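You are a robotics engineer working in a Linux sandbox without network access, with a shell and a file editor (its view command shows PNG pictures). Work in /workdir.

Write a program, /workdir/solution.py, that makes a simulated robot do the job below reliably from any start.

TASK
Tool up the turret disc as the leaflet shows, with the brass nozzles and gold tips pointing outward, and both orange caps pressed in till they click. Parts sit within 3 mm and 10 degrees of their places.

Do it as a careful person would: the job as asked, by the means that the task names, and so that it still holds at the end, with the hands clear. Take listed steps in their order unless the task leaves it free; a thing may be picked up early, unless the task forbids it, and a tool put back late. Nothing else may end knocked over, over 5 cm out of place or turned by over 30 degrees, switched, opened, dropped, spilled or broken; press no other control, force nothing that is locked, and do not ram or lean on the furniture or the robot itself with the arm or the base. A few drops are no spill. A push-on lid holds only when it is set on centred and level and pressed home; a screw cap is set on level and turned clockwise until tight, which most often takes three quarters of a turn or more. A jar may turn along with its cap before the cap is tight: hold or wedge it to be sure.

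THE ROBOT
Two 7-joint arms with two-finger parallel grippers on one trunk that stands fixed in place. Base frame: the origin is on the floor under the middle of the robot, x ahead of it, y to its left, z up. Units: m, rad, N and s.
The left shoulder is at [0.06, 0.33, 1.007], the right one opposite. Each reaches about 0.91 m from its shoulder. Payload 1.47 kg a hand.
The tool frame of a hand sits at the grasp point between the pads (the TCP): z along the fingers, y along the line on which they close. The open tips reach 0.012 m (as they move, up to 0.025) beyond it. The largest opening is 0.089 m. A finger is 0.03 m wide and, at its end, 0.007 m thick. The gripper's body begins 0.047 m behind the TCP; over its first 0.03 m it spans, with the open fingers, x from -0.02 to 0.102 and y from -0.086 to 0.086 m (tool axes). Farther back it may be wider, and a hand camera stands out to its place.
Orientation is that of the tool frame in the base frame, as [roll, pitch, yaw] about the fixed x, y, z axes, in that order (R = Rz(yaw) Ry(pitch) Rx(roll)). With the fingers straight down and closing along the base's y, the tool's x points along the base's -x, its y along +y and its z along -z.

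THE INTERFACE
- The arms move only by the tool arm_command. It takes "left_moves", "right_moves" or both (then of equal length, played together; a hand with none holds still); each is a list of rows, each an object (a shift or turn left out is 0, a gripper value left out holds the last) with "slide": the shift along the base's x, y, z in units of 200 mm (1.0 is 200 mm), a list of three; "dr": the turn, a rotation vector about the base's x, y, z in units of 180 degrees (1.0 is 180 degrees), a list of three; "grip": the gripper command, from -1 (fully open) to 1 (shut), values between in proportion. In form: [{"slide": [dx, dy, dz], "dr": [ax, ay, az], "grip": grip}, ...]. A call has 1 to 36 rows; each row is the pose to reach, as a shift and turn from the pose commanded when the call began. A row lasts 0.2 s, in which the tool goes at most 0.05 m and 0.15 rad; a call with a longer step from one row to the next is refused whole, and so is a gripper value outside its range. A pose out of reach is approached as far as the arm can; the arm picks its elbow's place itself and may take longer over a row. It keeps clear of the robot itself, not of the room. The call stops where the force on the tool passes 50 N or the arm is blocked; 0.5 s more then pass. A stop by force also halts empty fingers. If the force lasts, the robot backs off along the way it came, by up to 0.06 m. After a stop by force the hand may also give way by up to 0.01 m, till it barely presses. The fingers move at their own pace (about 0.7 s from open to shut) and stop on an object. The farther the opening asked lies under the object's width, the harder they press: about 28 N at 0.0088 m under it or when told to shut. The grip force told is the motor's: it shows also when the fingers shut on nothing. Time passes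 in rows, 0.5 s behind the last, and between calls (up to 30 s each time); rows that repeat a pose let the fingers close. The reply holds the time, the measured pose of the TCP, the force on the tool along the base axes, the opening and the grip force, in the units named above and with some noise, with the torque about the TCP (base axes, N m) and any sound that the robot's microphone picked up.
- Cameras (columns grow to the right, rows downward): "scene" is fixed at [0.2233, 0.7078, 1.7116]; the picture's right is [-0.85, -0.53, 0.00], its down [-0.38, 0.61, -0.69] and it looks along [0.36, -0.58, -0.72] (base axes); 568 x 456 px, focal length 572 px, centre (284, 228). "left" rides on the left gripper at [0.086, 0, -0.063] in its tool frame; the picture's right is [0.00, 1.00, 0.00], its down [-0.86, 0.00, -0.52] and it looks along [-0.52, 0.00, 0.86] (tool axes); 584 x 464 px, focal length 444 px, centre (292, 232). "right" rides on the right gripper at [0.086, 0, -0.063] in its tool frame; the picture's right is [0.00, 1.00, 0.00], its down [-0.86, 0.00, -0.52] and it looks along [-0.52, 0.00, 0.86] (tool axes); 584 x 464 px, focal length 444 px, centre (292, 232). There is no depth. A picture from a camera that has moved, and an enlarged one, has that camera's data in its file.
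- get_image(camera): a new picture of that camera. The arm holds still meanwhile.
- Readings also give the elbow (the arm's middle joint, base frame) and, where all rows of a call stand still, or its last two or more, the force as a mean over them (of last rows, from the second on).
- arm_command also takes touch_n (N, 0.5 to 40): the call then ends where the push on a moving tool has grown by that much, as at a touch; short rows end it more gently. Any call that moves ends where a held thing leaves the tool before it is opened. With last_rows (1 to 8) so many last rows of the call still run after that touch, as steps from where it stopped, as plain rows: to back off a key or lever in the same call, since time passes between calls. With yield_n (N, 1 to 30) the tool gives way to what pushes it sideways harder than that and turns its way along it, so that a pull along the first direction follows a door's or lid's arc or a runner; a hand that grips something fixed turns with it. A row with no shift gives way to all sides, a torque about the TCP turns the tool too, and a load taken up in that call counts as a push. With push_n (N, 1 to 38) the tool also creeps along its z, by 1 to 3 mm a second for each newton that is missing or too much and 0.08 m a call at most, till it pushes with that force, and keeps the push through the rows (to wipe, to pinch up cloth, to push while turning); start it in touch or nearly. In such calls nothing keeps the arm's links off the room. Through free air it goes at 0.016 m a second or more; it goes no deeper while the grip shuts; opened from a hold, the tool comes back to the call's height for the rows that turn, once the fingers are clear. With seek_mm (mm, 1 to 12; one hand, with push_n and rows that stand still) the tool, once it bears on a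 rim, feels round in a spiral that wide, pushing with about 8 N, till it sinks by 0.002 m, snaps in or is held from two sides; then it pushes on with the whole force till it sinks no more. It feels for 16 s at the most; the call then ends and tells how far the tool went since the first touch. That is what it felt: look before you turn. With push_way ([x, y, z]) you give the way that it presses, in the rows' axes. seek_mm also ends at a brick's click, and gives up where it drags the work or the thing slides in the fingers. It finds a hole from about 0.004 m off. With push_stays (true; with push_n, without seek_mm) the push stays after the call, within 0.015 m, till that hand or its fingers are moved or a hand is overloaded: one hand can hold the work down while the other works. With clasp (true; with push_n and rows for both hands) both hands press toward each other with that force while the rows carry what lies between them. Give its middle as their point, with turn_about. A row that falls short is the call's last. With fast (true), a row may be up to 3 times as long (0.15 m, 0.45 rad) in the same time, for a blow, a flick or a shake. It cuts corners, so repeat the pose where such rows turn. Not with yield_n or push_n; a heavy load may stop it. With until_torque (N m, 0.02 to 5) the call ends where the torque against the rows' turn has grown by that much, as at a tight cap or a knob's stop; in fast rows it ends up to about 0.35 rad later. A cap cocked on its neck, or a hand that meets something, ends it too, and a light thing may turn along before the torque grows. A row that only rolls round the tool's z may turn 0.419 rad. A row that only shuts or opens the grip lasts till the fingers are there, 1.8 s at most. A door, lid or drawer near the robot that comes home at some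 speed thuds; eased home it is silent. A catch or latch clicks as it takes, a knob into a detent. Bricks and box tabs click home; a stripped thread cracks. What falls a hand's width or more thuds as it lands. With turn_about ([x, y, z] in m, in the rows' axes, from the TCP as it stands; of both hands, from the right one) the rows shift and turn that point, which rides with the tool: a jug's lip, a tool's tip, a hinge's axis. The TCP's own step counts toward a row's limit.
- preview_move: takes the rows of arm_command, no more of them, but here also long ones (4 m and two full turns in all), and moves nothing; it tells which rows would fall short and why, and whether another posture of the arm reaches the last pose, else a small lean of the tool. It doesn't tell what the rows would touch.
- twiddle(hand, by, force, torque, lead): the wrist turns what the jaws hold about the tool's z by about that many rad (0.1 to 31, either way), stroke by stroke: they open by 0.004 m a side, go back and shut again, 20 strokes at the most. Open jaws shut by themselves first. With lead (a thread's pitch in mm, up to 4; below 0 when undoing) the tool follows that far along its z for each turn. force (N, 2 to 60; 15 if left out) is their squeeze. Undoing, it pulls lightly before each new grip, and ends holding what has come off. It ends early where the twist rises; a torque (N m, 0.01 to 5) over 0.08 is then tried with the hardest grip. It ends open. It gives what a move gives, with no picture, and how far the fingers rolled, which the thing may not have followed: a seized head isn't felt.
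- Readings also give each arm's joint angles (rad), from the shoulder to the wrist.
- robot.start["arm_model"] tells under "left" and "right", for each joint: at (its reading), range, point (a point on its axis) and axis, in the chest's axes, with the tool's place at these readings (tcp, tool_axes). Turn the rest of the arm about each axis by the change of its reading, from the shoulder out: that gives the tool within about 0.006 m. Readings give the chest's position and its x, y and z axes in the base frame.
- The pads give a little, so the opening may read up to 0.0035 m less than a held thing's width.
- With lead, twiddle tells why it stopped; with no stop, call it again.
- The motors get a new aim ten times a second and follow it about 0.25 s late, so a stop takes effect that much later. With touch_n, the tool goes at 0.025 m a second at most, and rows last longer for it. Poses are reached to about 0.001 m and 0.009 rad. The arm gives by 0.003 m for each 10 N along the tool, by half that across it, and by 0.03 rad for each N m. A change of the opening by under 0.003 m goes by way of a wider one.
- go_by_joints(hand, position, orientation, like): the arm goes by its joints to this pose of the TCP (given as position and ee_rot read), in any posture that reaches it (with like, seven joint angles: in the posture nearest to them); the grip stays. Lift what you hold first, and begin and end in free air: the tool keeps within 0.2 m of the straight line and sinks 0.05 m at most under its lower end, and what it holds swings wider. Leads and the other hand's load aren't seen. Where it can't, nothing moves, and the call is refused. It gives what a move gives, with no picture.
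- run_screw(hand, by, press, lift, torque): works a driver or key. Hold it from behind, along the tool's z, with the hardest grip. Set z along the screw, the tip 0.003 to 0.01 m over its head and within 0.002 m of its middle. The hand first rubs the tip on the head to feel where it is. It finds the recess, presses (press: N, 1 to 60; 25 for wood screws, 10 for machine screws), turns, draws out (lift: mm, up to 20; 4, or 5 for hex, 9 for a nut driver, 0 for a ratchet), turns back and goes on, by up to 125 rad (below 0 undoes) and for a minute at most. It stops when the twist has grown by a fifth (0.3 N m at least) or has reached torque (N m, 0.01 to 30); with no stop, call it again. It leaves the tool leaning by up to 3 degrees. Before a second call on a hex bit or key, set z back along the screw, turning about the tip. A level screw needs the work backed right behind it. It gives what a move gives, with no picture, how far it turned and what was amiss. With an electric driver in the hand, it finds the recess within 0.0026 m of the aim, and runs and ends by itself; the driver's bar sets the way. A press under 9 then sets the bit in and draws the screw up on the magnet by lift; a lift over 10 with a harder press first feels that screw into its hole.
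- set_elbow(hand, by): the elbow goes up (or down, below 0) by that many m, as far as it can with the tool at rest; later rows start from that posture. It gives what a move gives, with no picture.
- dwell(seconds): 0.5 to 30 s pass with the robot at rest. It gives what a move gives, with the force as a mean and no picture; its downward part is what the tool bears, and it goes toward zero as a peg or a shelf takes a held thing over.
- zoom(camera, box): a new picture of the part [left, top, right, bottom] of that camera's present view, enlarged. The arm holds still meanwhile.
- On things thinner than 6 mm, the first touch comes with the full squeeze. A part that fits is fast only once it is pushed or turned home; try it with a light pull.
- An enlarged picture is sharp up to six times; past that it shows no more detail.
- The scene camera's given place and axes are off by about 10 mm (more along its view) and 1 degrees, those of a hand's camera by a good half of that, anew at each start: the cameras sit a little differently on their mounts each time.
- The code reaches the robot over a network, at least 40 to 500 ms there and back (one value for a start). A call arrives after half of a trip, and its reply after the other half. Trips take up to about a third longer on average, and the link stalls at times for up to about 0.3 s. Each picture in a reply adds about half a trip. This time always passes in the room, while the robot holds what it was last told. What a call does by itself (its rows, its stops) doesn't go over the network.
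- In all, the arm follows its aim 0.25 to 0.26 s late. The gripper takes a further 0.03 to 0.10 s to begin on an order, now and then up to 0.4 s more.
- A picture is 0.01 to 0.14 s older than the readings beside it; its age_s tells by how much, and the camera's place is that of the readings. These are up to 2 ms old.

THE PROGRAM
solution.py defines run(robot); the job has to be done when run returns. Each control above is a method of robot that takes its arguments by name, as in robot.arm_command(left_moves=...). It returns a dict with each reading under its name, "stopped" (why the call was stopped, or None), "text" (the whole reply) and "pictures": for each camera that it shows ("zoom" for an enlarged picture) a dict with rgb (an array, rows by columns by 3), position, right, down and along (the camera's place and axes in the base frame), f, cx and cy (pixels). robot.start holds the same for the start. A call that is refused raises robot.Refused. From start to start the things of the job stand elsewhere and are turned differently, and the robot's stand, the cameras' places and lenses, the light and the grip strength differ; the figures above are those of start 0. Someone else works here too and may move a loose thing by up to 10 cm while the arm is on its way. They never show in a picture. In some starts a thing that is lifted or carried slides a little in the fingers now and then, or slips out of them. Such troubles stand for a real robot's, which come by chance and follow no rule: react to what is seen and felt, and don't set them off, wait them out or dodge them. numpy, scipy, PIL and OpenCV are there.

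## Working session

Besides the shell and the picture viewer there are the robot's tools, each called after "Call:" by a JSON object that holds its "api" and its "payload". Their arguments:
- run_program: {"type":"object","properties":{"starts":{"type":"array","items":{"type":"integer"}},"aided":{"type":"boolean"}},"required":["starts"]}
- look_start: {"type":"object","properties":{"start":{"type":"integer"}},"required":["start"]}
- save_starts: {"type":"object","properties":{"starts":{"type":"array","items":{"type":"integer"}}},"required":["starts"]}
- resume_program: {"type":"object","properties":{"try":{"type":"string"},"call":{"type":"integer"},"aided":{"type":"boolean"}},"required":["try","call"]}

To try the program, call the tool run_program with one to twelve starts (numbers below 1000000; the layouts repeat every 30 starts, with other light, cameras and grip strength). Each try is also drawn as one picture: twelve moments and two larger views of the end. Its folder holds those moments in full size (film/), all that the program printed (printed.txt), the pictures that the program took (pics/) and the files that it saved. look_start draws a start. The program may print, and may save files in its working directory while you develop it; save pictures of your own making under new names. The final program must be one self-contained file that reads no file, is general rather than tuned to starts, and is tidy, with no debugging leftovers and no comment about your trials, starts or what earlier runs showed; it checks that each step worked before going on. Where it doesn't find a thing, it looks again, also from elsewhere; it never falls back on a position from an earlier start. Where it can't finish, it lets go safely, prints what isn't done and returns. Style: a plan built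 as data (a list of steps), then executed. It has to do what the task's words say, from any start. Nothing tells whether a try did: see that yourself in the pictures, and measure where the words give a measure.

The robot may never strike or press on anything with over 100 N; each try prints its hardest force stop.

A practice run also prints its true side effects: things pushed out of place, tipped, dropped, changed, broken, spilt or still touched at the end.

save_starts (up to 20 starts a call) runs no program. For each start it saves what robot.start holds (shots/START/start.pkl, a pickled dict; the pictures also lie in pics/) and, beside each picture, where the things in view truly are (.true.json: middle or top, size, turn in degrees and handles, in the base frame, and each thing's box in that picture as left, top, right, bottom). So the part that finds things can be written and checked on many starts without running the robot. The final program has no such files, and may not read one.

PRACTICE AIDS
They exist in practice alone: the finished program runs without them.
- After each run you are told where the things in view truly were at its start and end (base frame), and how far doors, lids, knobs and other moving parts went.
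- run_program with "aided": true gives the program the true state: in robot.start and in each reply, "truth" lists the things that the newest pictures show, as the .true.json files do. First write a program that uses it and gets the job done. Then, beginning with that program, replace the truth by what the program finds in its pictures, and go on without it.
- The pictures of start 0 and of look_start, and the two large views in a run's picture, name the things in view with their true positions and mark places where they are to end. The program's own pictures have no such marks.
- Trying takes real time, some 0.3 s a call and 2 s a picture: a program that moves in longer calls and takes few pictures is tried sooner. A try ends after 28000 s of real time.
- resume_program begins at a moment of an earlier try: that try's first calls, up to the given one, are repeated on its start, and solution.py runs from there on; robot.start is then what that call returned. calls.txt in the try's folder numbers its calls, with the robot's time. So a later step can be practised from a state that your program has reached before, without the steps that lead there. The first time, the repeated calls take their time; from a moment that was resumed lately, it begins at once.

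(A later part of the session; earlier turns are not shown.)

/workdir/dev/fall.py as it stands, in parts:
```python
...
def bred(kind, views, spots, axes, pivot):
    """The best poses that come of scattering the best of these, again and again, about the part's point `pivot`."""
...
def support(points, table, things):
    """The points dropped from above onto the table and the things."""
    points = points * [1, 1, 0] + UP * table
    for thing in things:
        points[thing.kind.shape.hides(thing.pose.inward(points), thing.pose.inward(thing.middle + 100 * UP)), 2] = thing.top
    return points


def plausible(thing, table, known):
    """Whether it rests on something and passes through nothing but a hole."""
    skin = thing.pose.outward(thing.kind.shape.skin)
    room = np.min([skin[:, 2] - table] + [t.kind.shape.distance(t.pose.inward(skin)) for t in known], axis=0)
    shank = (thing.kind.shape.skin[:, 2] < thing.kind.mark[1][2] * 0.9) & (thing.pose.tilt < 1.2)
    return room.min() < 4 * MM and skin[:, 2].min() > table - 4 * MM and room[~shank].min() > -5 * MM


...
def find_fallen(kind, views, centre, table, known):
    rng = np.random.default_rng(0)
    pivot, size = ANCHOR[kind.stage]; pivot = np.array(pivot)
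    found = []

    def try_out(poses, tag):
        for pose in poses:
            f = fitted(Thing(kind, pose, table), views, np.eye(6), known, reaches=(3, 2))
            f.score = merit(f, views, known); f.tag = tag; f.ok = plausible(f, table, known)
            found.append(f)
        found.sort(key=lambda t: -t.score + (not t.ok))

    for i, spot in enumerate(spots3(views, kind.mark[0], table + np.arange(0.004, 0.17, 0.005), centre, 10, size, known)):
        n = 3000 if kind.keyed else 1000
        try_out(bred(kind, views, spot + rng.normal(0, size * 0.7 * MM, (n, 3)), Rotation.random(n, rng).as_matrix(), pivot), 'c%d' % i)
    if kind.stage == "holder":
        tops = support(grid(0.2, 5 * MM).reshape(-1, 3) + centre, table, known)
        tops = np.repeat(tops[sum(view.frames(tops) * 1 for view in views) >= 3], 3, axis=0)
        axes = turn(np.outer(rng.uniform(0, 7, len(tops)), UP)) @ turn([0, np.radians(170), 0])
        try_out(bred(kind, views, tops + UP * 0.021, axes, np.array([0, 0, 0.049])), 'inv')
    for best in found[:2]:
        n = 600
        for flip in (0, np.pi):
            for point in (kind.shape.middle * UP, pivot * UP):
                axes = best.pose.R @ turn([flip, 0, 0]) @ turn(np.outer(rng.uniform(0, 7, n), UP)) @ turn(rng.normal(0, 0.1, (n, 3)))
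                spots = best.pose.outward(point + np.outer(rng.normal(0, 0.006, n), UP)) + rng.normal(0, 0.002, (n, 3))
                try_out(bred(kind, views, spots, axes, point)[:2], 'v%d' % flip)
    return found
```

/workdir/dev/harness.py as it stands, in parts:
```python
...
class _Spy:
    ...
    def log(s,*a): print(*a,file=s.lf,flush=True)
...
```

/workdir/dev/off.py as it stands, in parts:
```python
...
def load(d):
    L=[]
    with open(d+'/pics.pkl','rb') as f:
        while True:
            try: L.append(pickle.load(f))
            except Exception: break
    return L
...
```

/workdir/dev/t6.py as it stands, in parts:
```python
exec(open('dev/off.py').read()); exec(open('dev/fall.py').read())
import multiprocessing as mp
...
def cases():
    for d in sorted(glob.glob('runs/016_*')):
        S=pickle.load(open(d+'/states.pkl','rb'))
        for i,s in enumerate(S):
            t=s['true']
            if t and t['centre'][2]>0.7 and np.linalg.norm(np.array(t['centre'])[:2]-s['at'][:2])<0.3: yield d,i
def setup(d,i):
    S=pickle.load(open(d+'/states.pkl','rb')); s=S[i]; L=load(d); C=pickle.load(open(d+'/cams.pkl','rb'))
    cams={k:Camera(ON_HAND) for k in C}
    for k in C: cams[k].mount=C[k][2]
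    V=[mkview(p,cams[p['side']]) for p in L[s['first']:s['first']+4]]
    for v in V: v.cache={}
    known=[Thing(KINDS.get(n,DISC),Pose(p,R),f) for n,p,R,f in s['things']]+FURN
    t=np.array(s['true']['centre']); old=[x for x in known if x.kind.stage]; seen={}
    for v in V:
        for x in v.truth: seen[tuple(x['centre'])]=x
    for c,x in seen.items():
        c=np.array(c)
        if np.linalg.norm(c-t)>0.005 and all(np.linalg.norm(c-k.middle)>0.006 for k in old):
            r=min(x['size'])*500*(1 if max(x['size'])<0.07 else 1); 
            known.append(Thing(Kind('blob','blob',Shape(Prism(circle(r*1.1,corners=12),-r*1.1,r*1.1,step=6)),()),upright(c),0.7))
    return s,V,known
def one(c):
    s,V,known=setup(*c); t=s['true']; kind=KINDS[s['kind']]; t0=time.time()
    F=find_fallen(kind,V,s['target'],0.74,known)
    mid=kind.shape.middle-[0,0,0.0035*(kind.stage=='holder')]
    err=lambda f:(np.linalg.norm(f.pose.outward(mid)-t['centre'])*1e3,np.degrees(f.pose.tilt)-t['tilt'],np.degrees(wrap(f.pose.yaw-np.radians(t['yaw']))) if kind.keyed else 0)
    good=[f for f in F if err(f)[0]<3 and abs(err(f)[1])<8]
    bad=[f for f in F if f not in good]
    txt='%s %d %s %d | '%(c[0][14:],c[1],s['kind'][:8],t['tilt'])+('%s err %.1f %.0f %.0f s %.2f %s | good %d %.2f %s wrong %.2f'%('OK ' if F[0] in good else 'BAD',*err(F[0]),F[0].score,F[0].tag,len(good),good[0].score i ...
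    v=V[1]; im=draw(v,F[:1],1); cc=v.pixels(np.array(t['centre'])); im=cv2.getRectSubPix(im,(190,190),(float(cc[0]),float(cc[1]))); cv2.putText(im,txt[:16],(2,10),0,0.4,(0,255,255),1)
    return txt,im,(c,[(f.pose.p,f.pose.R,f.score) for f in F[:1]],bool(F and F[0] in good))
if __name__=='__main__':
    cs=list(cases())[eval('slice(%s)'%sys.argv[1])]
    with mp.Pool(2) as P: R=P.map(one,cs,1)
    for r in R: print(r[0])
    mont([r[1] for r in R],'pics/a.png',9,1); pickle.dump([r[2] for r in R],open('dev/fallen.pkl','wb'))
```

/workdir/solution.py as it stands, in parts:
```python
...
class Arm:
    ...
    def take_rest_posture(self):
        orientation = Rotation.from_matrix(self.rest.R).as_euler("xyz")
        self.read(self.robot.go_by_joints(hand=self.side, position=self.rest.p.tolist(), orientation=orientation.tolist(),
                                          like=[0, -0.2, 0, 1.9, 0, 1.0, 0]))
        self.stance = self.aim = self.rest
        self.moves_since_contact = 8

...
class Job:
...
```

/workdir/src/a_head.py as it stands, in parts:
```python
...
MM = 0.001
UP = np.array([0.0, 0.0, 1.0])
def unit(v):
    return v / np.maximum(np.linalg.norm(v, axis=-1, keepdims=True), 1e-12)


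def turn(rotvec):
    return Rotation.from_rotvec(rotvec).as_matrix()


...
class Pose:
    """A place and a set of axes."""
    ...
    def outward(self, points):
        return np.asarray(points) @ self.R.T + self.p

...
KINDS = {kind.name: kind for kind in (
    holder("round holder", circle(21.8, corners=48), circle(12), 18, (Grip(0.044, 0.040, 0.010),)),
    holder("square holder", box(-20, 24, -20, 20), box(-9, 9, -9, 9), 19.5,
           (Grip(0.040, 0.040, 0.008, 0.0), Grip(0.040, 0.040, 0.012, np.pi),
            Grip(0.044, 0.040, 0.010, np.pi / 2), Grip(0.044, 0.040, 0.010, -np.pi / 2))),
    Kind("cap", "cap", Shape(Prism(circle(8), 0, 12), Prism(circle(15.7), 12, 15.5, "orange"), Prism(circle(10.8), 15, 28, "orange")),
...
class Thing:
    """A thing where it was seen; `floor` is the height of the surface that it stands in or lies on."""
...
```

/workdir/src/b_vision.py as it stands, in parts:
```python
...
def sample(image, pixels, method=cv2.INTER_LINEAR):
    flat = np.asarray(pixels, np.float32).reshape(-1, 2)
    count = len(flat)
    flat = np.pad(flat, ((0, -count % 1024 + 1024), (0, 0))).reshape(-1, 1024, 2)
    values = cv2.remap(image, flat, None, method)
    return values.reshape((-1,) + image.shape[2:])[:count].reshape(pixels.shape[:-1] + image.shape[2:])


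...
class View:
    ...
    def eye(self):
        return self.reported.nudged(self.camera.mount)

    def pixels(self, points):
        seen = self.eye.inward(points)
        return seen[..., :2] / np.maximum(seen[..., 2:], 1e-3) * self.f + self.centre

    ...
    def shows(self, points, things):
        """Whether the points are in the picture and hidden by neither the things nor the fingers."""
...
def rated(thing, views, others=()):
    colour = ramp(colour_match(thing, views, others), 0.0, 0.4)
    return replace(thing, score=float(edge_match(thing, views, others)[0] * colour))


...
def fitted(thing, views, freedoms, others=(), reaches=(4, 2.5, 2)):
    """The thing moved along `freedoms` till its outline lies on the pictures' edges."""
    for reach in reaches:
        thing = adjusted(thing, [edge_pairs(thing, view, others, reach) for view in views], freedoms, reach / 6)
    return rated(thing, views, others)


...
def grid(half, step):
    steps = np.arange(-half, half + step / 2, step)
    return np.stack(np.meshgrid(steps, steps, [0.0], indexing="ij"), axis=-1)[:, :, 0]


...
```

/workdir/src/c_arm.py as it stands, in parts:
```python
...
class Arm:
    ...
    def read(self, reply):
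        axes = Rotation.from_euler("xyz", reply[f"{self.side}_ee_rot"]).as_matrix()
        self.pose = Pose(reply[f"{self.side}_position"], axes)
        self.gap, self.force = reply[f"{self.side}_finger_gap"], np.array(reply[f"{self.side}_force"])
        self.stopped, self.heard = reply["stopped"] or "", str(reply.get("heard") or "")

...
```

```bash
cat /tmp/bash_jobs.1000/9210ada04117/stdout /tmp/bash_jobs.1000/9210ada04117/stderr
```

```text
1 0 round ho 90 | OK  err 1.2 0 -1 s 0.58 v0 | good 12 0.58  wrong 0.05 33s
1 1 square h 0 | OK  err 1.0 1 -0 s 0.70 v0 | good 12 0.70  wrong 0.00 40s
1 2 round ho 0 | OK  err 1.7 1 -0 s 0.79 c0 | good 12 0.79  wrong 0.48 20s
1 3 square h 20 | BAD err 121.4 -20 -99 s 0.71 v0 | good 4 0.69  wrong 0.71 39s
1 4 round ho 90 | OK  err 1.5 -0 0 s 0.49 v0 | good 10 0.49  wrong 0.36 35s
1 5 square h 90 | BAD err 197.2 6 -48 s 0.13 v0 | good 0 0.00  wrong 0.13 40s
1 6 cap 0 | OK  err 1.9 2 0 s 0.85 v3 | good 8 0.85  wrong 0.71 12s
1 7 cap 55 | OK  err 0.6 -6 0 s 0.77 v3 | good 8 0.77  wrong 0.62 15s
11 0 round ho 0 | OK  err 0.6 1 -1 s 0.76 v0 | good 12 0.76  wrong 0.05 27s
11 2 round ho 168 | BAD err 119.6 -167 -93 s 0.62 c0 | good 6 0.41  wrong 0.62 23s
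11 3 square h 104 | BAD err 65.0 -102 90 s 0.73 v3 | good 0 0.00  wrong 0.73 21s
11 4 round ho 90 | BAD err 151.9 -88 -155 s 0.59 c4 | good 3 0.53  wrong 0.59 34s
11 5 square h 94 | BAD err 161.4 -92 11 s 0.26 v0 | good 4 0.59 IMPL wrong 0.26 26s
11 6 cap 0 | OK  err 0.2 3 0 s 0.85 v3 | good 8 0.85  wrong 0.70 18s
12 1 square h 90 | BAD err 27.4 78 -1 s 0.18 v0 | good 1 0.42 IMPL wrong 0.18 28s
12 2 round ho 90 | OK  err 0.9 -0 0 s 0.61 v0 | good 12 0.61  wrong 0.26 33s
12 4 round ho 89 | OK  err 0.9 -1 -2 s 0.62 v0 | good 12 0.62  wrong 0.06 34s
12 5 square h 90 | OK  err 1.0 -1 0 s 0.66 v0 | good 12 0.66  wrong 0.31 37s
12 6 cap 54 | OK  err 0.7 0 0 s 0.71 v0 | good 11 0.71  wrong 0.56 13s
12 7 cap 114 | OK  err 0.7 -0 0 s 0.70 v0 | good 12 0.70  wrong 0.56 15s
3 0 red slee 81 | OK  err 0.7 -0 0 s 0.72 v0 | good 12 0.72  wrong 0.44 13s
3 2 green sl 74 | OK  err 1.0 1 0 s 0.69 c0 | good 12 0.69  wrong 0.31 9s
3 3 spot dri 90 | OK  err 0.5 0 0 s 0.57 v0 | good 12 0.57  wrong 0.22 15s
3 4 twist dr 90 | OK  err 1.8 -2 0 s 0.64 v0 | good 10 0.64  wrong 0.55 10s
3 5 reamer 0 | OK  err 0.2 0 0 s 0.74 v0 | good 9 0.74  wrong 0.01 14s
3 6 roughing 90 | OK  err 1.3 -1 -25 s 0.70 v0 | good 13 0.70  wrong 0.22 37s
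3 7 finishin 90 | OK  err 0.8 -0 149 s 0.80 c3 | good 12 0.80  wrong 0.29 34s
3 8 chamferi 89 | OK  err 0.3 0 -0 s 0.72 v0 | good 12 0.72  wrong 0.00 37s
5 0 round ho 0 | OK  err 1.0 1 -0 s 0.71 c2 | good 12 0.71  wrong 0.15 33s
5 1 square h 0 | OK  err 0.5 0 1 s 0.68 v0 | good 10 0.68  wrong 0.52 39s
5 2 round ho 90 | OK  err 0.9 -0 1 s 0.60 v0 | good 12 0.60  wrong 0.16 33s
5 3 square h 0 | BAD err 159.7 1 145 s 0.66 c4 | good 1 0.55  wrong 0.66 37s
5 4 round ho 90 | OK  err 2.4 -5 13 s 0.40 v0 | good 7 0.40  wrong 0.40 33s
5 6 cap 114 | OK  err 1.1 -2 0 s 0.74 v0 | good 12 0.74  wrong 0.58 13s
7 1 yellow s 57 | OK  err 0.9 1 0 s 0.74 v0 | good 12 0.74  wrong 0.41 20s
7 2 green sl 180 | OK  err 1.8 -1 0 s 0.79 c0 | good 12 0.79  wrong 0.55 14s
7 3 spot dri 0 | OK  err 0.8 1 0 s 0.81 v0 | good 11 0.81  wrong 0.14 13s
7 4 twist dr 0 | OK  err 0.5 3 0 s 0.81 v0 | good 4 0.81  wrong 0.69 22s
7 5 reamer 90 | OK  err 1.6 -1 0 s 0.63 v0 | good 12 0.63  wrong 0.49 21s
7 6 roughing 90 | OK  err 1.9 0 20 s 0.76 v0 | good 12 0.76  wrong 0.31 31s
7 7 finishin 0 | OK  err 1.0 0 1 s 0.69 v0 | good 10 0.69  wrong 0.42 36s
8 0 red slee 102 | OK  err 1.6 -2 0 s 0.70 v0 | good 12 0.70 IMPL wrong 0.38 8s
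8 1 yellow s 56 | OK  err 1.1 1 0 s 0.73 v0 | good 12 0.73  wrong 0.39 19s
8 2 green sl 60 | OK  err 0.9 0 0 s 0.72 c0 | good 12 0.72  wrong 0.36 12s
8 3 spot dri 90 | OK  err 1.1 -1 0 s 0.47 v0 | good 12 0.47  wrong 0.32 14s
8 4 twist dr 90 | OK  err 1.0 -1 0 s 0.59 v0 | good 10 0.59  wrong 0.52 16s
8 5 reamer 84 | OK  err 1.2 -2 0 s 0.56 c0 | good 12 0.56  wrong 0.06 16s
8 6 roughing 90 | OK  err 0.2 -1 1 s 0.65 c0 | good 12 0.65  wrong 0.19 33s
8 7 finishin 89 | OK  err 0.8 0 1 s 0.73 c3 | good 12 0.73  wrong 0.35 32s
8 8 chamferi 112 | OK  err 1.7 -0 2 s 0.67 v3 | good 4 0.67  wrong 0.37 35s
9 0 red slee 0 | OK  err 1.6 4 0 s 0.85 v0 | good 12 0.85  wrong 0.38 10s
9 1 yellow s 56 | OK  err 1.6 1 0 s 0.68 c0 | good 12 0.68  wrong 0.39 19s
9 2 green sl 0 | OK  err 1.2 1 0 s 0.78 v0 | good 12 0.78  wrong 0.09 12s
9 3 spot dri 90 | OK  err 1.0 -3 0 s 0.52 c0 | good 12 0.52  wrong 0.23 12s
9 4 twist dr 90 | OK  err 2.2 -4 0 s 0.58 v0 | good 12 0.58  wrong 0.51 21s
9 5 reamer 0 | OK  err 2.1 0 0 s 0.72 c1 | good 12 0.72  wrong 0.55 13s
9 6 roughing 90 | OK  err 1.6 -1 -1 s 0.66 v0 | good 12 0.66  wrong 0.05 33s
9 7 finishin 89 | OK  err 1.3 1 -0 s 0.70 v0 | good 12 0.70  wrong 0.52 34s
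9 8 chamferi 98 | OK  err 1.3 0 16 s 0.75 v0 | good 10 0.75  wrong 0.49 39s

real	12m30.635s
user	23m50.276s
sys	0m15.411s
```

View /workdir/pics/a.png

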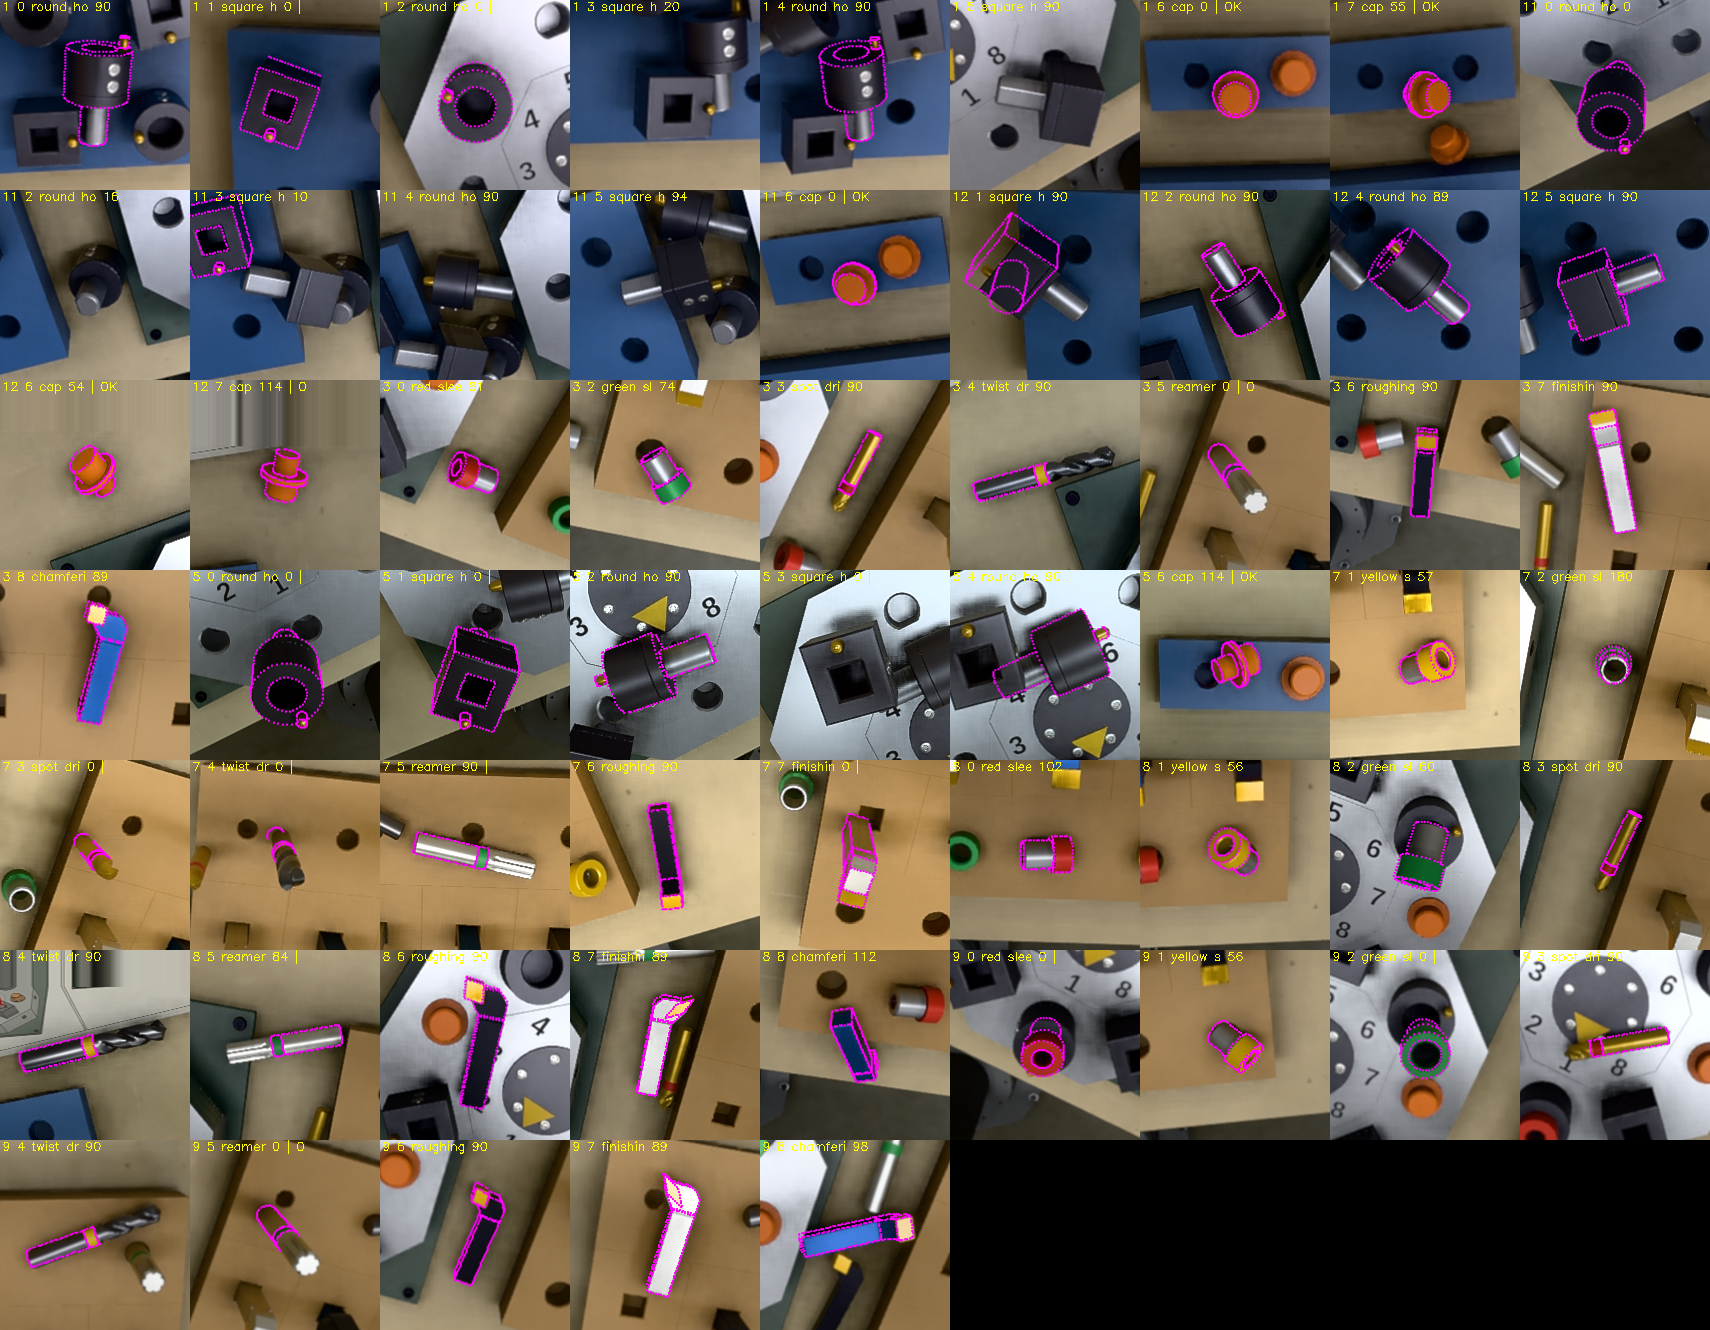

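```bash
cd /workdir && python - <<'EOF'
s=open('dev/fall.py').read()
old=s[s.index("        tops = support(grid"):s.index("    for best in found[:2]:")]
new='''        for corner in grid(0.1, 0.2).reshape(-1, 3):
            tops = support(grid(0.1, 2 * MM).reshape(-1, 3) + centre + corner, table, known) + UP * 0.021
            tops = tops[sum(view.shows(tops, known) * sample(view.colours["steel"], view.pixels(tops)) for view in views) > 1.5]
            if len(tops):
                tops = tops[rng.integers(len(tops), size=8000)]
                spin, roll = turn(np.outer(rng.uniform(0, 7, len(tops)), UP)), turn(np.outer(rng.integers(4, size=len(tops)) * np.pi / 2, UP))
                axes = spin @ turn(np.outer(np.radians(rng.choice([90, 90, 105, 170], len(tops))), [0, 1, 0])) @ roll
                try_out(bred(kind, views, tops, axes, np.array([0, 0, 0.049])), 'inv')
'''
s=s.replace(old,new).replace("f.ok = plausible(f, table, known)","f.ok = plausible(f, table, known) and all(np.linalg.norm(f.middle-o)>0.02 for o in OTHERS)")
s+="OTHERS=[]\n"
open('dev/fall.py','w').write(s)
s=open('dev/t6.py').read()
a=s.index("            r=min(x['size'])"); b=s.index("    return s,V,known")
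s=s[:a]+"            OTHERS.append(c)\n"+s[b:]
s=s.replace("    t=np.array(s['true']['centre']); old=","    OTHERS.clear(); t=np.array(s['true']['centre']); old=")
s=s.replace("bad=[f for f in F if f not in good]","bad=[f for f in F if f not in good and f.ok]")
s=s.replace("+' %.0fs'%(time.time()-t0)","+' %.0fs'%(time.time()-t0)+(' wrong: %.0fmm %.0fdeg'%(np.linalg.norm(bad[0].middle-good[0].middle)*1e3,np.degrees(np.arccos(np.clip(bad[0].pose.R[:,2]@good[0].pose.R[:,2],-1,1)))) if bad and good else '')")
s=s.replace("cs=list(cases())[eval('slice(%s)'%sys.argv[1])]","cs=[c for c in cases() if any(w in pickle.load(open(c[0]+'/states.pkl','rb'))[c[1]]['kind'] for w in sys.argv[1].split(','))]")
s=s.replace("pickle.dump([r[2] for r in R],open('dev/fallen.pkl','wb'))","old={r[0]:r for r in pickle.load(open('dev/fallen.pkl','rb'))}; old.update({r[2][0]:r[2] for r in R}); pickle.dump(list(old.values()),open('dev/fallen.pkl','wb'))")
open('dev/t6.py','w').write(s)
EOF
export OMP_NUM_THREADS=1 OPENBLAS_NUM_THREADS=1; time python dev/t6.py holder,twist,reamer
```

```text
1 0 round ho 90 | OK  err 1.2 1 -1 s 0.58 c0 | good 16 0.58  wrong 0.35 43s wrong: 6mm 1deg
1 1 square h 0 | OK  err 0.4 2 0 s 0.70 v0 | good 12 0.70  wrong 0.13 46s wrong: 165mm 85deg
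1 2 round ho 0 | OK  err 1.7 1 -0 s 0.79 c0 | good 12 0.79  wrong 0.49 27s wrong: 25mm 178deg
1 3 square h 20 | BAD err 107.1 -19 -72 s 0.70 c7 | good 8 0.67  wrong 0.70 44s wrong: 106mm 19deg
1 4 round ho 90 | OK  err 1.7 -0 1 s 0.48 v0 | good 11 0.48  wrong 0.35 41s wrong: 2mm 4deg
1 5 square h 90 | OK  err 1.4 -0 -24 s 0.61 v0 | good 8 0.61  wrong 0.27 45s wrong: 25mm 91deg
11 0 round ho 0 | OK  err 0.6 1 -1 s 0.77 v0 | good 12 0.77  wrong 0.26 36s wrong: 4mm 176deg
11 2 round ho 168 | OK  err 1.7 6 154 s 0.41 c2 | good 14 0.41  wrong 0.12 31s wrong: 20mm 89deg
11 3 square h 104 | BAD err 64.1 -104 91 s 0.72 v3 | good 2 0.64  wrong 0.72 30s wrong: 66mm 104deg
11 4 round ho 90 | OK  err 0.8 -1 -5 s 0.53 v0 | good 13 0.53  wrong 0.23 40s wrong: 16mm 8deg
11 5 square h 94 | OK  err 0.6 1 -0 s 0.56 c1 | good 15 0.56  wrong 0.00 33s
12 1 square h 90 | OK  err 1.0 -1 1 s 0.65 v0 | good 16 0.65  wrong 0.18 36s wrong: 131mm 93deg
12 2 round ho 90 | OK  err 0.9 -0 0 s 0.61 v0 | good 13 0.61  wrong 0.49 42s wrong: 3mm 3deg
12 4 round ho 89 | OK  err 0.9 -1 -2 s 0.62 v0 | good 14 0.62  wrong 0.28 43s wrong: 4mm 8deg
12 5 square h 90 | OK  err 0.9 -1 0 s 0.66 c2 | good 17 0.66  wrong 0.14 46s wrong: 139mm 92deg
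3 4 twist dr 90 | OK  err 1.8 -2 0 s 0.64 v0 | good 10 0.64  wrong 0.55 10s wrong: 3mm 5deg
3 5 reamer 0 | OK  err 0.2 0 0 s 0.74 v0 | good 11 0.74  wrong 0.01 15s wrong: 2mm 179deg
5 0 round ho 0 | OK  err 1.0 1 -0 s 0.71 v0 | good 12 0.71  wrong 0.26 40s wrong: 7mm 171deg
5 1 square h 0 | OK  err 0.5 0 1 s 0.68 v0 | good 10 0.68  wrong 0.52 47s wrong: 4mm 7deg
5 2 round ho 90 | OK  err 0.9 -0 1 s 0.60 v0 | good 13 0.60  wrong 0.35 41s wrong: 4mm 6deg
5 3 square h 0 | OK  err 1.3 1 -0 s 0.65 v0 | good 8 0.65  wrong 0.55 47s wrong: 5mm 9deg
5 4 round ho 90 | OK  err 1.1 -1 2 s 0.39 v0 | good 11 0.39  wrong 0.33 39s wrong: 3mm 7deg
7 4 twist dr 0 | OK  err 0.3 1 0 s 0.82 v0 | good 4 0.82  wrong 0.69 22s wrong: 4mm 179deg
7 5 reamer 90 | OK  err 1.6 -1 0 s 0.63 v0 | good 12 0.63  wrong 0.49 20s wrong: 9mm 176deg
8 4 twist dr 90 | OK  err 1.0 -1 0 s 0.59 v0 | good 10 0.59  wrong 0.52 17s wrong: 5mm 178deg
8 5 reamer 84 | OK  err 1.3 -2 0 s 0.56 c1 | good 12 0.56  wrong 0.20 18s wrong: 154mm 106deg
9 4 twist dr 90 | OK  err 2.2 -4 0 s 0.58 v0 | good 12 0.58  wrong 0.51 19s wrong: 5mm 175deg
9 5 reamer 0 | OK  err 2.1 0 0 s 0.72 c1 | good 12 0.72  wrong 0.01 13s wrong: 2mm 179deg
real	7m56.697s
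user	15m20.375s
sys	0m9.960s
```

```bash
cd /workdir && cat > /tmp/f.py <<'EOF'
exec(open('dev/t6.py').read().split("def one")[0])
def roughness(thing, views, others):
    prism=thing.kind.shape.prisms[0]; values=[]
    spots=thing.pose.outward(prism.spots); normals=prism.spot_normals@thing.pose.R.T
    for view in views:
        shown=(np.abs(prism.spot_normals[:,2])<0.5)&(np.sum(normals*unit(view.eye.p-spots),axis=1)>0.4)&view.shows(spots,[thing,*others])
        px=view.pixels(spots[shown]); w=unit(view.pixels(spots[shown]+MM*thing.pose.R[:,2])-px)
        values+=list(np.sum(sample(view.grain,px)*np.column_stack([w[:,1]**2-w[:,0]**2,-2*w[:,0]*w[:,1]]),axis=1))
    return np.mean(values) if values else 0
for c,F,ok in pickle.load(open('dev/fallen.pkl','rb')):
    s=pickle.load(open(c[0]+'/states.pkl','rb'))[c[1]]; kind=KINDS[s['kind']]
    if kind.stage!='drill': continue
    s,V,known=setup(*c); t=Thing(kind,Pose(*F[0][:2]),0.74)
    f=fitted(replace(t,pose=t.pose@Pose([0,0,0.1],turn([np.pi,0,0]))),V,np.eye(6),known,reaches=(3,2)); t=rated(t,V,known)
    print(c[0][14:],c[1],s['kind'],s['true']['tilt'],'%.2f %.2f | flipped %.2f %.2f'%(t.score,roughness(t,V,known),f.score,roughness(f,V,known)))
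EOF
python /tmp/f.py
```

```text
3 3 spot drill 90 0.57 0.85 | flipped 0.22 0.18
3 4 twist drill 90 0.64 0.71 | flipped 0.49 0.48
3 5 reamer 0 0.74 0.03 | flipped 0.50 0.11
7 3 spot drill 0 0.81 0.14 | flipped 0.41 0.05
7 4 twist drill 0 0.82 -0.12 | flipped 0.68 0.09
7 5 reamer 90 0.63 0.73 | flipped 0.48 0.51
8 3 spot drill 90 0.47 0.86 | flipped 0.18 0.28
8 4 twist drill 90 0.59 0.76 | flipped 0.51 0.46
8 5 reamer 84 0.56 0.65 | flipped 0.49 0.55
9 3 spot drill 90 0.52 0.83 | flipped 0.21 0.01
9 4 twist drill 90 0.58 0.72 | flipped 0.51 0.43
9 5 reamer 0 0.72 -0.11 | flipped 0.48 0.11
```

```bash
cd /workdir && python - <<'EOF'
import re,glob,numpy as np,collections
np.set_printoptions(precision=2,suppress=True,linewidth=200)
S=collections.defaultdict(list); Q=collections.defaultdict(list)
for d in sorted(glob.glob('runs/01[45]_*')):
    kind='setup'
    for l in open(d+'/log.txt'):
        if l.startswith('errand'): kind=l.split('===== ')[1].split(' at')[0]
        m=re.match(r'(in hand|seated|hover) d.* s (-?[\d.]+)',l)
        if m: S[kind,m[1]].append(float(m[2]))
        m=re.search(r'arm_co (\w) .* q (\[.*?\])',l)
        if m: Q[kind.split()[-1],m[1]].append(eval(m[2]))
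for k in sorted({k for k,_ in S}): print(k,*['%s %s'%(t,np.percentile(S[k,t],[0,10,50])) for t in('hover','in hand','seated')])
for k,q in Q.items(): print(k,np.min(q,0),np.max(q,0))
EOF
grep -h "arm_co" runs/017_start0/log.txt | sed 's/.*arm_co//' | cut -c1-150 | awk 'NR%4==0' | head -20; grep -n "preview" -r dev/*.py | head -3
```

```text
cap hover [0.79 0.81 0.83] in hand [0.53 0.6  0.67] seated [0.52 0.71 0.82]
chamfering tool hover [0.65 0.65 0.71] in hand [0.46 0.52 0.6 ] seated [0.59 0.6  0.7 ]
finishing tool hover [0.83 0.83 0.84] in hand [0.67 0.74 0.78] seated [0.59 0.6  0.78]
green sleeve hover [0.86 0.86 0.87] in hand [0.54 0.58 0.65] seated [0.54 0.55 0.71]
reamer hover [0.62 0.66 0.69] in hand [0.28 0.7  0.77] seated [0.   0.44 0.68]
red sleeve hover [0.69 0.71 0.76] in hand [0.49 0.54 0.62] seated [0.74 0.8  0.86]
roughing tool hover [0.67 0.71 0.74] in hand [0.19 0.29 0.48] seated [0.32 0.38 0.51]
round holder hover [0.65 0.67 0.75] in hand [0.13 0.47 0.54] seated [0.42 0.68 0.73]
spot drill hover [0.7  0.7  0.74] in hand [0.59 0.63 0.7 ] seated [0.38 0.42 0.52]
square holder hover [0.68 0.73 0.84] in hand [0.   0.52 0.66] seated [0.39 0.59 0.77]
twist drill hover [0.8  0.81 0.85] in hand [0.66 0.69 0.81] seated [0.69 0.75 0.81]
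yellow sleeve hover [0.74 0.78 0.81] in hand [0.59 0.63 0.66] seated [0.8  0.85 0.91]
('setup', 'l') [ 0.77 -0.6  -0.07 -1.25] [2.35 0.17 1.52 1.54]
('setup', 'r') [ 0.77 -0.55 -0.05 -1.23] [2.35 0.24 1.52 1.54]
('holder', 'l') [ 0.77 -0.56  0.23 -1.83] [2.64 0.72 1.45 1.4 ]
('cap', 'l') [ 1.26 -0.44  0.41 -0.33] [ 1.85 -0.01  0.82  0.55]
('sleeve', 'l') [ 2.25  0.01  0.88 -0.26] [ 2.29  0.19  0.9  -0.08]
('sleeve', 'r') [ 0.91 -0.52  0.15  0.04] [ 2.34 -0.14  0.99  1.03]
('drill', 'r') [ 0.81 -0.46  0.26 -1.18] [ 2.11 -0.05  1.58  1.36]
('reamer', 'r') [ 0.77 -0.4   0.29 -1.15] [2.31 0.26 1.57 1.33]
('reamer', 'l') [ 2.28  0.01  0.88 -0.26] [ 2.29  0.18  0.9  -0.12]
('tool', 'r') [ 0.76 -0.65  0.24 -2.96] [2.29 0.29 1.76 1.69]
 l n=22  p [0.6203, 0.0269, 1.0866] F [0.0, -0.8, -0.1] gap 0.0156 q [-0.06, 0.37, 0.41, 1.48, 0.66, 1.14, 1.65]  
 r n=6  p [0.6196, -0.0985, 1.1579] F [-0.3, 0.3, 0.2] gap 0.0397 q [-0.15, 0.32, 0.34, 1.32, 0.67, 1.4, 1.67]  
 l n=6  p [0.6195, 0.0268, 1.0866] F [-0.7, -0.1, 0.2] gap 0.0186 q [-0.1, 0.38, 0.45, 1.47, 0.65, 1.15, 1.66]  
 r n=6  p [0.6196, -0.0979, 1.1573] F [-0.2, -0.1, -0.3] gap 0.0655 q [-0.29, 0.35, 0.54, 1.32, 0.6, 1.37, 0.13]  
 l n=24  p [0.6203, 0.0455, 1.1049] F [-0.4, 0.1, -0.2] gap 0.0156 q [-0.29, 0.39, 0.67, 1.45, 0.55, 1.17, -0.61]  
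 l n=6  p [0.6201, 0.0979, 1.1578] F [-0.2, 0.4, 0.3] gap 0.0156 q [-0.48, 0.4, 0.82, 1.33, 0.48, 1.33, -1.38]  
 r n=22  p [0.62, -0.1066, 1.0695] F [-0.4, -1.0, -0.2] gap 0.0658 q [-0.51, 0.48, 0.59, 1.74, 1.3, 1.36, -0.55]  
 l n=6  p [0.6201, 0.1268, 1.0714] F [0.6, 0.2, -0.1] gap 0.0188 q [-0.69, 0.54, 0.78, 1.74, 1.19, 1.32, -0.52]  
 r n=3  p [0.6201, -0.1069, 1.0694] F [0.0, 0.1, 0.5] gap 0.0435 q [-0.5, 0.48, 0.58, 1.73, 1.29, 1.37, -0.55]  
 l n=6  p [0.62, 0.1262, 1.0717] F [0.3, 0.2, -1.0] gap 0.0157 q [-0.62, 0.5, 0.68, 1.73, 1.23, 1.36, 1.04]  
 r n=23  p [0.6202, -0.0639, 1.1593] F [0.0, 0.5, 0.7] gap 0.0398 q [0.01, 0.42, 0.33, 1.1, 0.42, 1.47, 1.87]  
 l n=6  p [0.6201, 0.0749, 1.1761] F [-0.9, -0.1, -0.5] gap 0.0157 q [-0.1, 0.45, 0.5, 1.04, 0.34, 1.5, 1.91]  
```

```bash
cd /workdir && cat > dev/e13.py <<'EOF'
def run(robot):
    job=Job(robot); a=job.arms[0]; a.take_rest_posture()
    row=lambda x,z=0,r=0:{"slide":[x/0.2,0,z/0.2],"dr":[0,0,r/np.pi]}
    r=robot.preview_move(left_moves=[row(0.1),row(0.2),row(0.4)]); print({k:v for k,v in r.items() if k!='pictures'})
    r=robot.preview_move(left_moves=[row(0.05)]); print({k:v for k,v in r.items() if k!='pictures'})
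    r=robot.arm_command(left_moves=[row(0.04*i,0.01*i) for i in range(1,11)]); print(r['left_position'],r['stopped'],r['text'][:400])
    r=robot.arm_command(left_moves=[row(-0.04*i) for i in range(1,5)]); print(r['left_position'],r['stopped'])
    a.take_rest_posture()
    r=robot.arm_command(left_moves=[row(0,0,0.14*i) for i in range(1,31)]); print(r['left_position'],r['left_ee_rot'],r['left_joint angles'],r['stopped'],r['text'][:400])
    r=robot.arm_command(left_moves=[row(0,0,-0.14*i) for i in range(1,5)]); print(r['left_position'],r['left_ee_rot'],r['left_joint angles'],r['stopped'])
EOF
cat src/[a-z]_*.py dev/e13.py > solution.py
```

```text
(no output)
```

Call:
{"api": "run_program", "payload": {"starts": [0]}}

```text
start 0: the program ran to its end; ended at 20 s after 8 calls; force stops 0; side effects: none; picture: runs/019_start0/film.png
truly, at the start (base frame, m): round holder middle [0.597, 0.4, 0.781], turned -180.0 degrees; square holder middle [0.597, 0.318, 0.781], turned -90.0 degrees; round holder middle [0.598, 0.24, 0.781], turned 90.0 degrees; square holder middle [0.68, 0.4, 0.781], turned -180.0 degrees; round holder middle [0.682, 0.32, 0.781], turned 0.0 degrees; square holder middle [0.68, 0.24, 0.781], turned -180.0 degrees; red sleeve middle [0.585, -0.32, 0.768], turned -90.0 degrees; spot drill middle [0.755, -0.245, 0.785], turned -90.0 degrees; yellow sleeve middle [0.585, -0.395, 0.768], turned -90.0 degrees; twist drill middle [0.755, -0.32, 0.8], turned -90.0 degrees; green sleeve middle [0.585, -0.245, 0.768], turned -90.0 degrees; reamer middle [0.755, -0.395, 0.793], turned -90.0 degrees; roughing tool middle [0.663, -0.395, 0.79], turned -180.0 degrees; finishing tool middle [0.663, -0.245, 0.79], turned -180.0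 degrees; chamfering tool middle [0.663, -0.32, 0.79], turned -180.0 degrees; blanking cap middle [0.8, 0.355, 0.762], turned 180.0 degrees
truly, at the end (base frame, m): round holder middle [0.597, 0.4, 0.781], turned -180.0 degrees; square holder middle [0.597, 0.318, 0.781], turned -90.0 degrees; round holder middle [0.598, 0.24, 0.781], turned 90.0 degrees; square holder middle [0.68, 0.4, 0.781], turned -180.0 degrees; round holder middle [0.682, 0.32, 0.781], turned 0.0 degrees; red sleeve middle [0.585, -0.32, 0.768], turned -90.0 degrees; spot drill middle [0.755, -0.245, 0.785], turned -90.0 degrees; yellow sleeve middle [0.585, -0.395, 0.768], turned -90.0 degrees; twist drill middle [0.755, -0.32, 0.8], turned -90.0 degrees; reamer middle [0.755, -0.395, 0.793], turned -90.0 degrees; roughing tool middle [0.663, -0.395, 0.79], turned -180.0 degrees; finishing tool middle [0.663, -0.245, 0.79], turned -180.0 degrees; chamfering tool middle [0.663, -0.32, 0.79], turned -180.0 degrees; blanking cap middle [0.8, 0.355, 0.762], turned 180.0 degrees; blanking cap middle [0.8, 0.285, 0.762], turned 180.0 degrees
{'stopped': None, 'text': 'left hand would fall short: row 3 (row 3: the arm is stretched; short by 0.088 m and 0.0 rad; no clear posture reaches the last pose from here)', 'left hand would fall short': 'row 3 (row 3: the arm is stretched; short by 0.088 m and 0.0 rad; no clear posture reaches the last pose from here)'}
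{'stopped': None, 'text': 'every row is in reach', 'every row is in reach': ''}
[0.778, 0.3792, 1.1206] None time: 6.6
left_position: [0.778, 0.3792, 1.1206]
left_ee_rot: [-3.14, -0.349, 0.002]
left_force: [0.6, 0.4, 0.3]
left_wrist_torque: [0.01, 0.01, 0.01]
left_finger_gap: 0.0888
left_grip_force: 0.1
left_joint angles: [-0.126, 0.845, 0.18, 0.468, -0.127, 1.487, -0.038]
left_elbow: [0.3149, 0.3512, 1.1637]
left hand out of reach, approached as far as the arm can: row 8 (row 8: the arm is stretched; sh
[0.6178, 0.3795, 1.1215] None
[0.4994, 0.381, 1.052] [-3.138, -0.349, -2.128] [0.539, 1.487, -2.335, 1.541, 1.447, 2.684, 3.056] None time: 17.8
left_position: [0.4994, 0.381, 1.052]
left_ee_rot: [-3.138, -0.349, -2.128]
left_force: [0.2, -0.2, -0.4]
left_wrist_torque: [-0.02, 0.03, -0.06]
left_finger_gap: 0.0888
left_grip_force: 0.1
left_joint angles: [0.539, 1.487, -2.335, 1.541, 1.447, 2.684, 3.056]
left_elbow: [0.3285, 0.2133, 1.0659]
right_position: [0.4467, -0.6721, 1.0495]
right_ee_rot: [3.142, 0.0, 3.142]
right_force: [-
[0.5001, 0.3807, 1.0526] [3.137, -0.347, -2.682] [0.553, 1.48, -2.334, 1.401, 1.312, 2.637, 2.492] None
```

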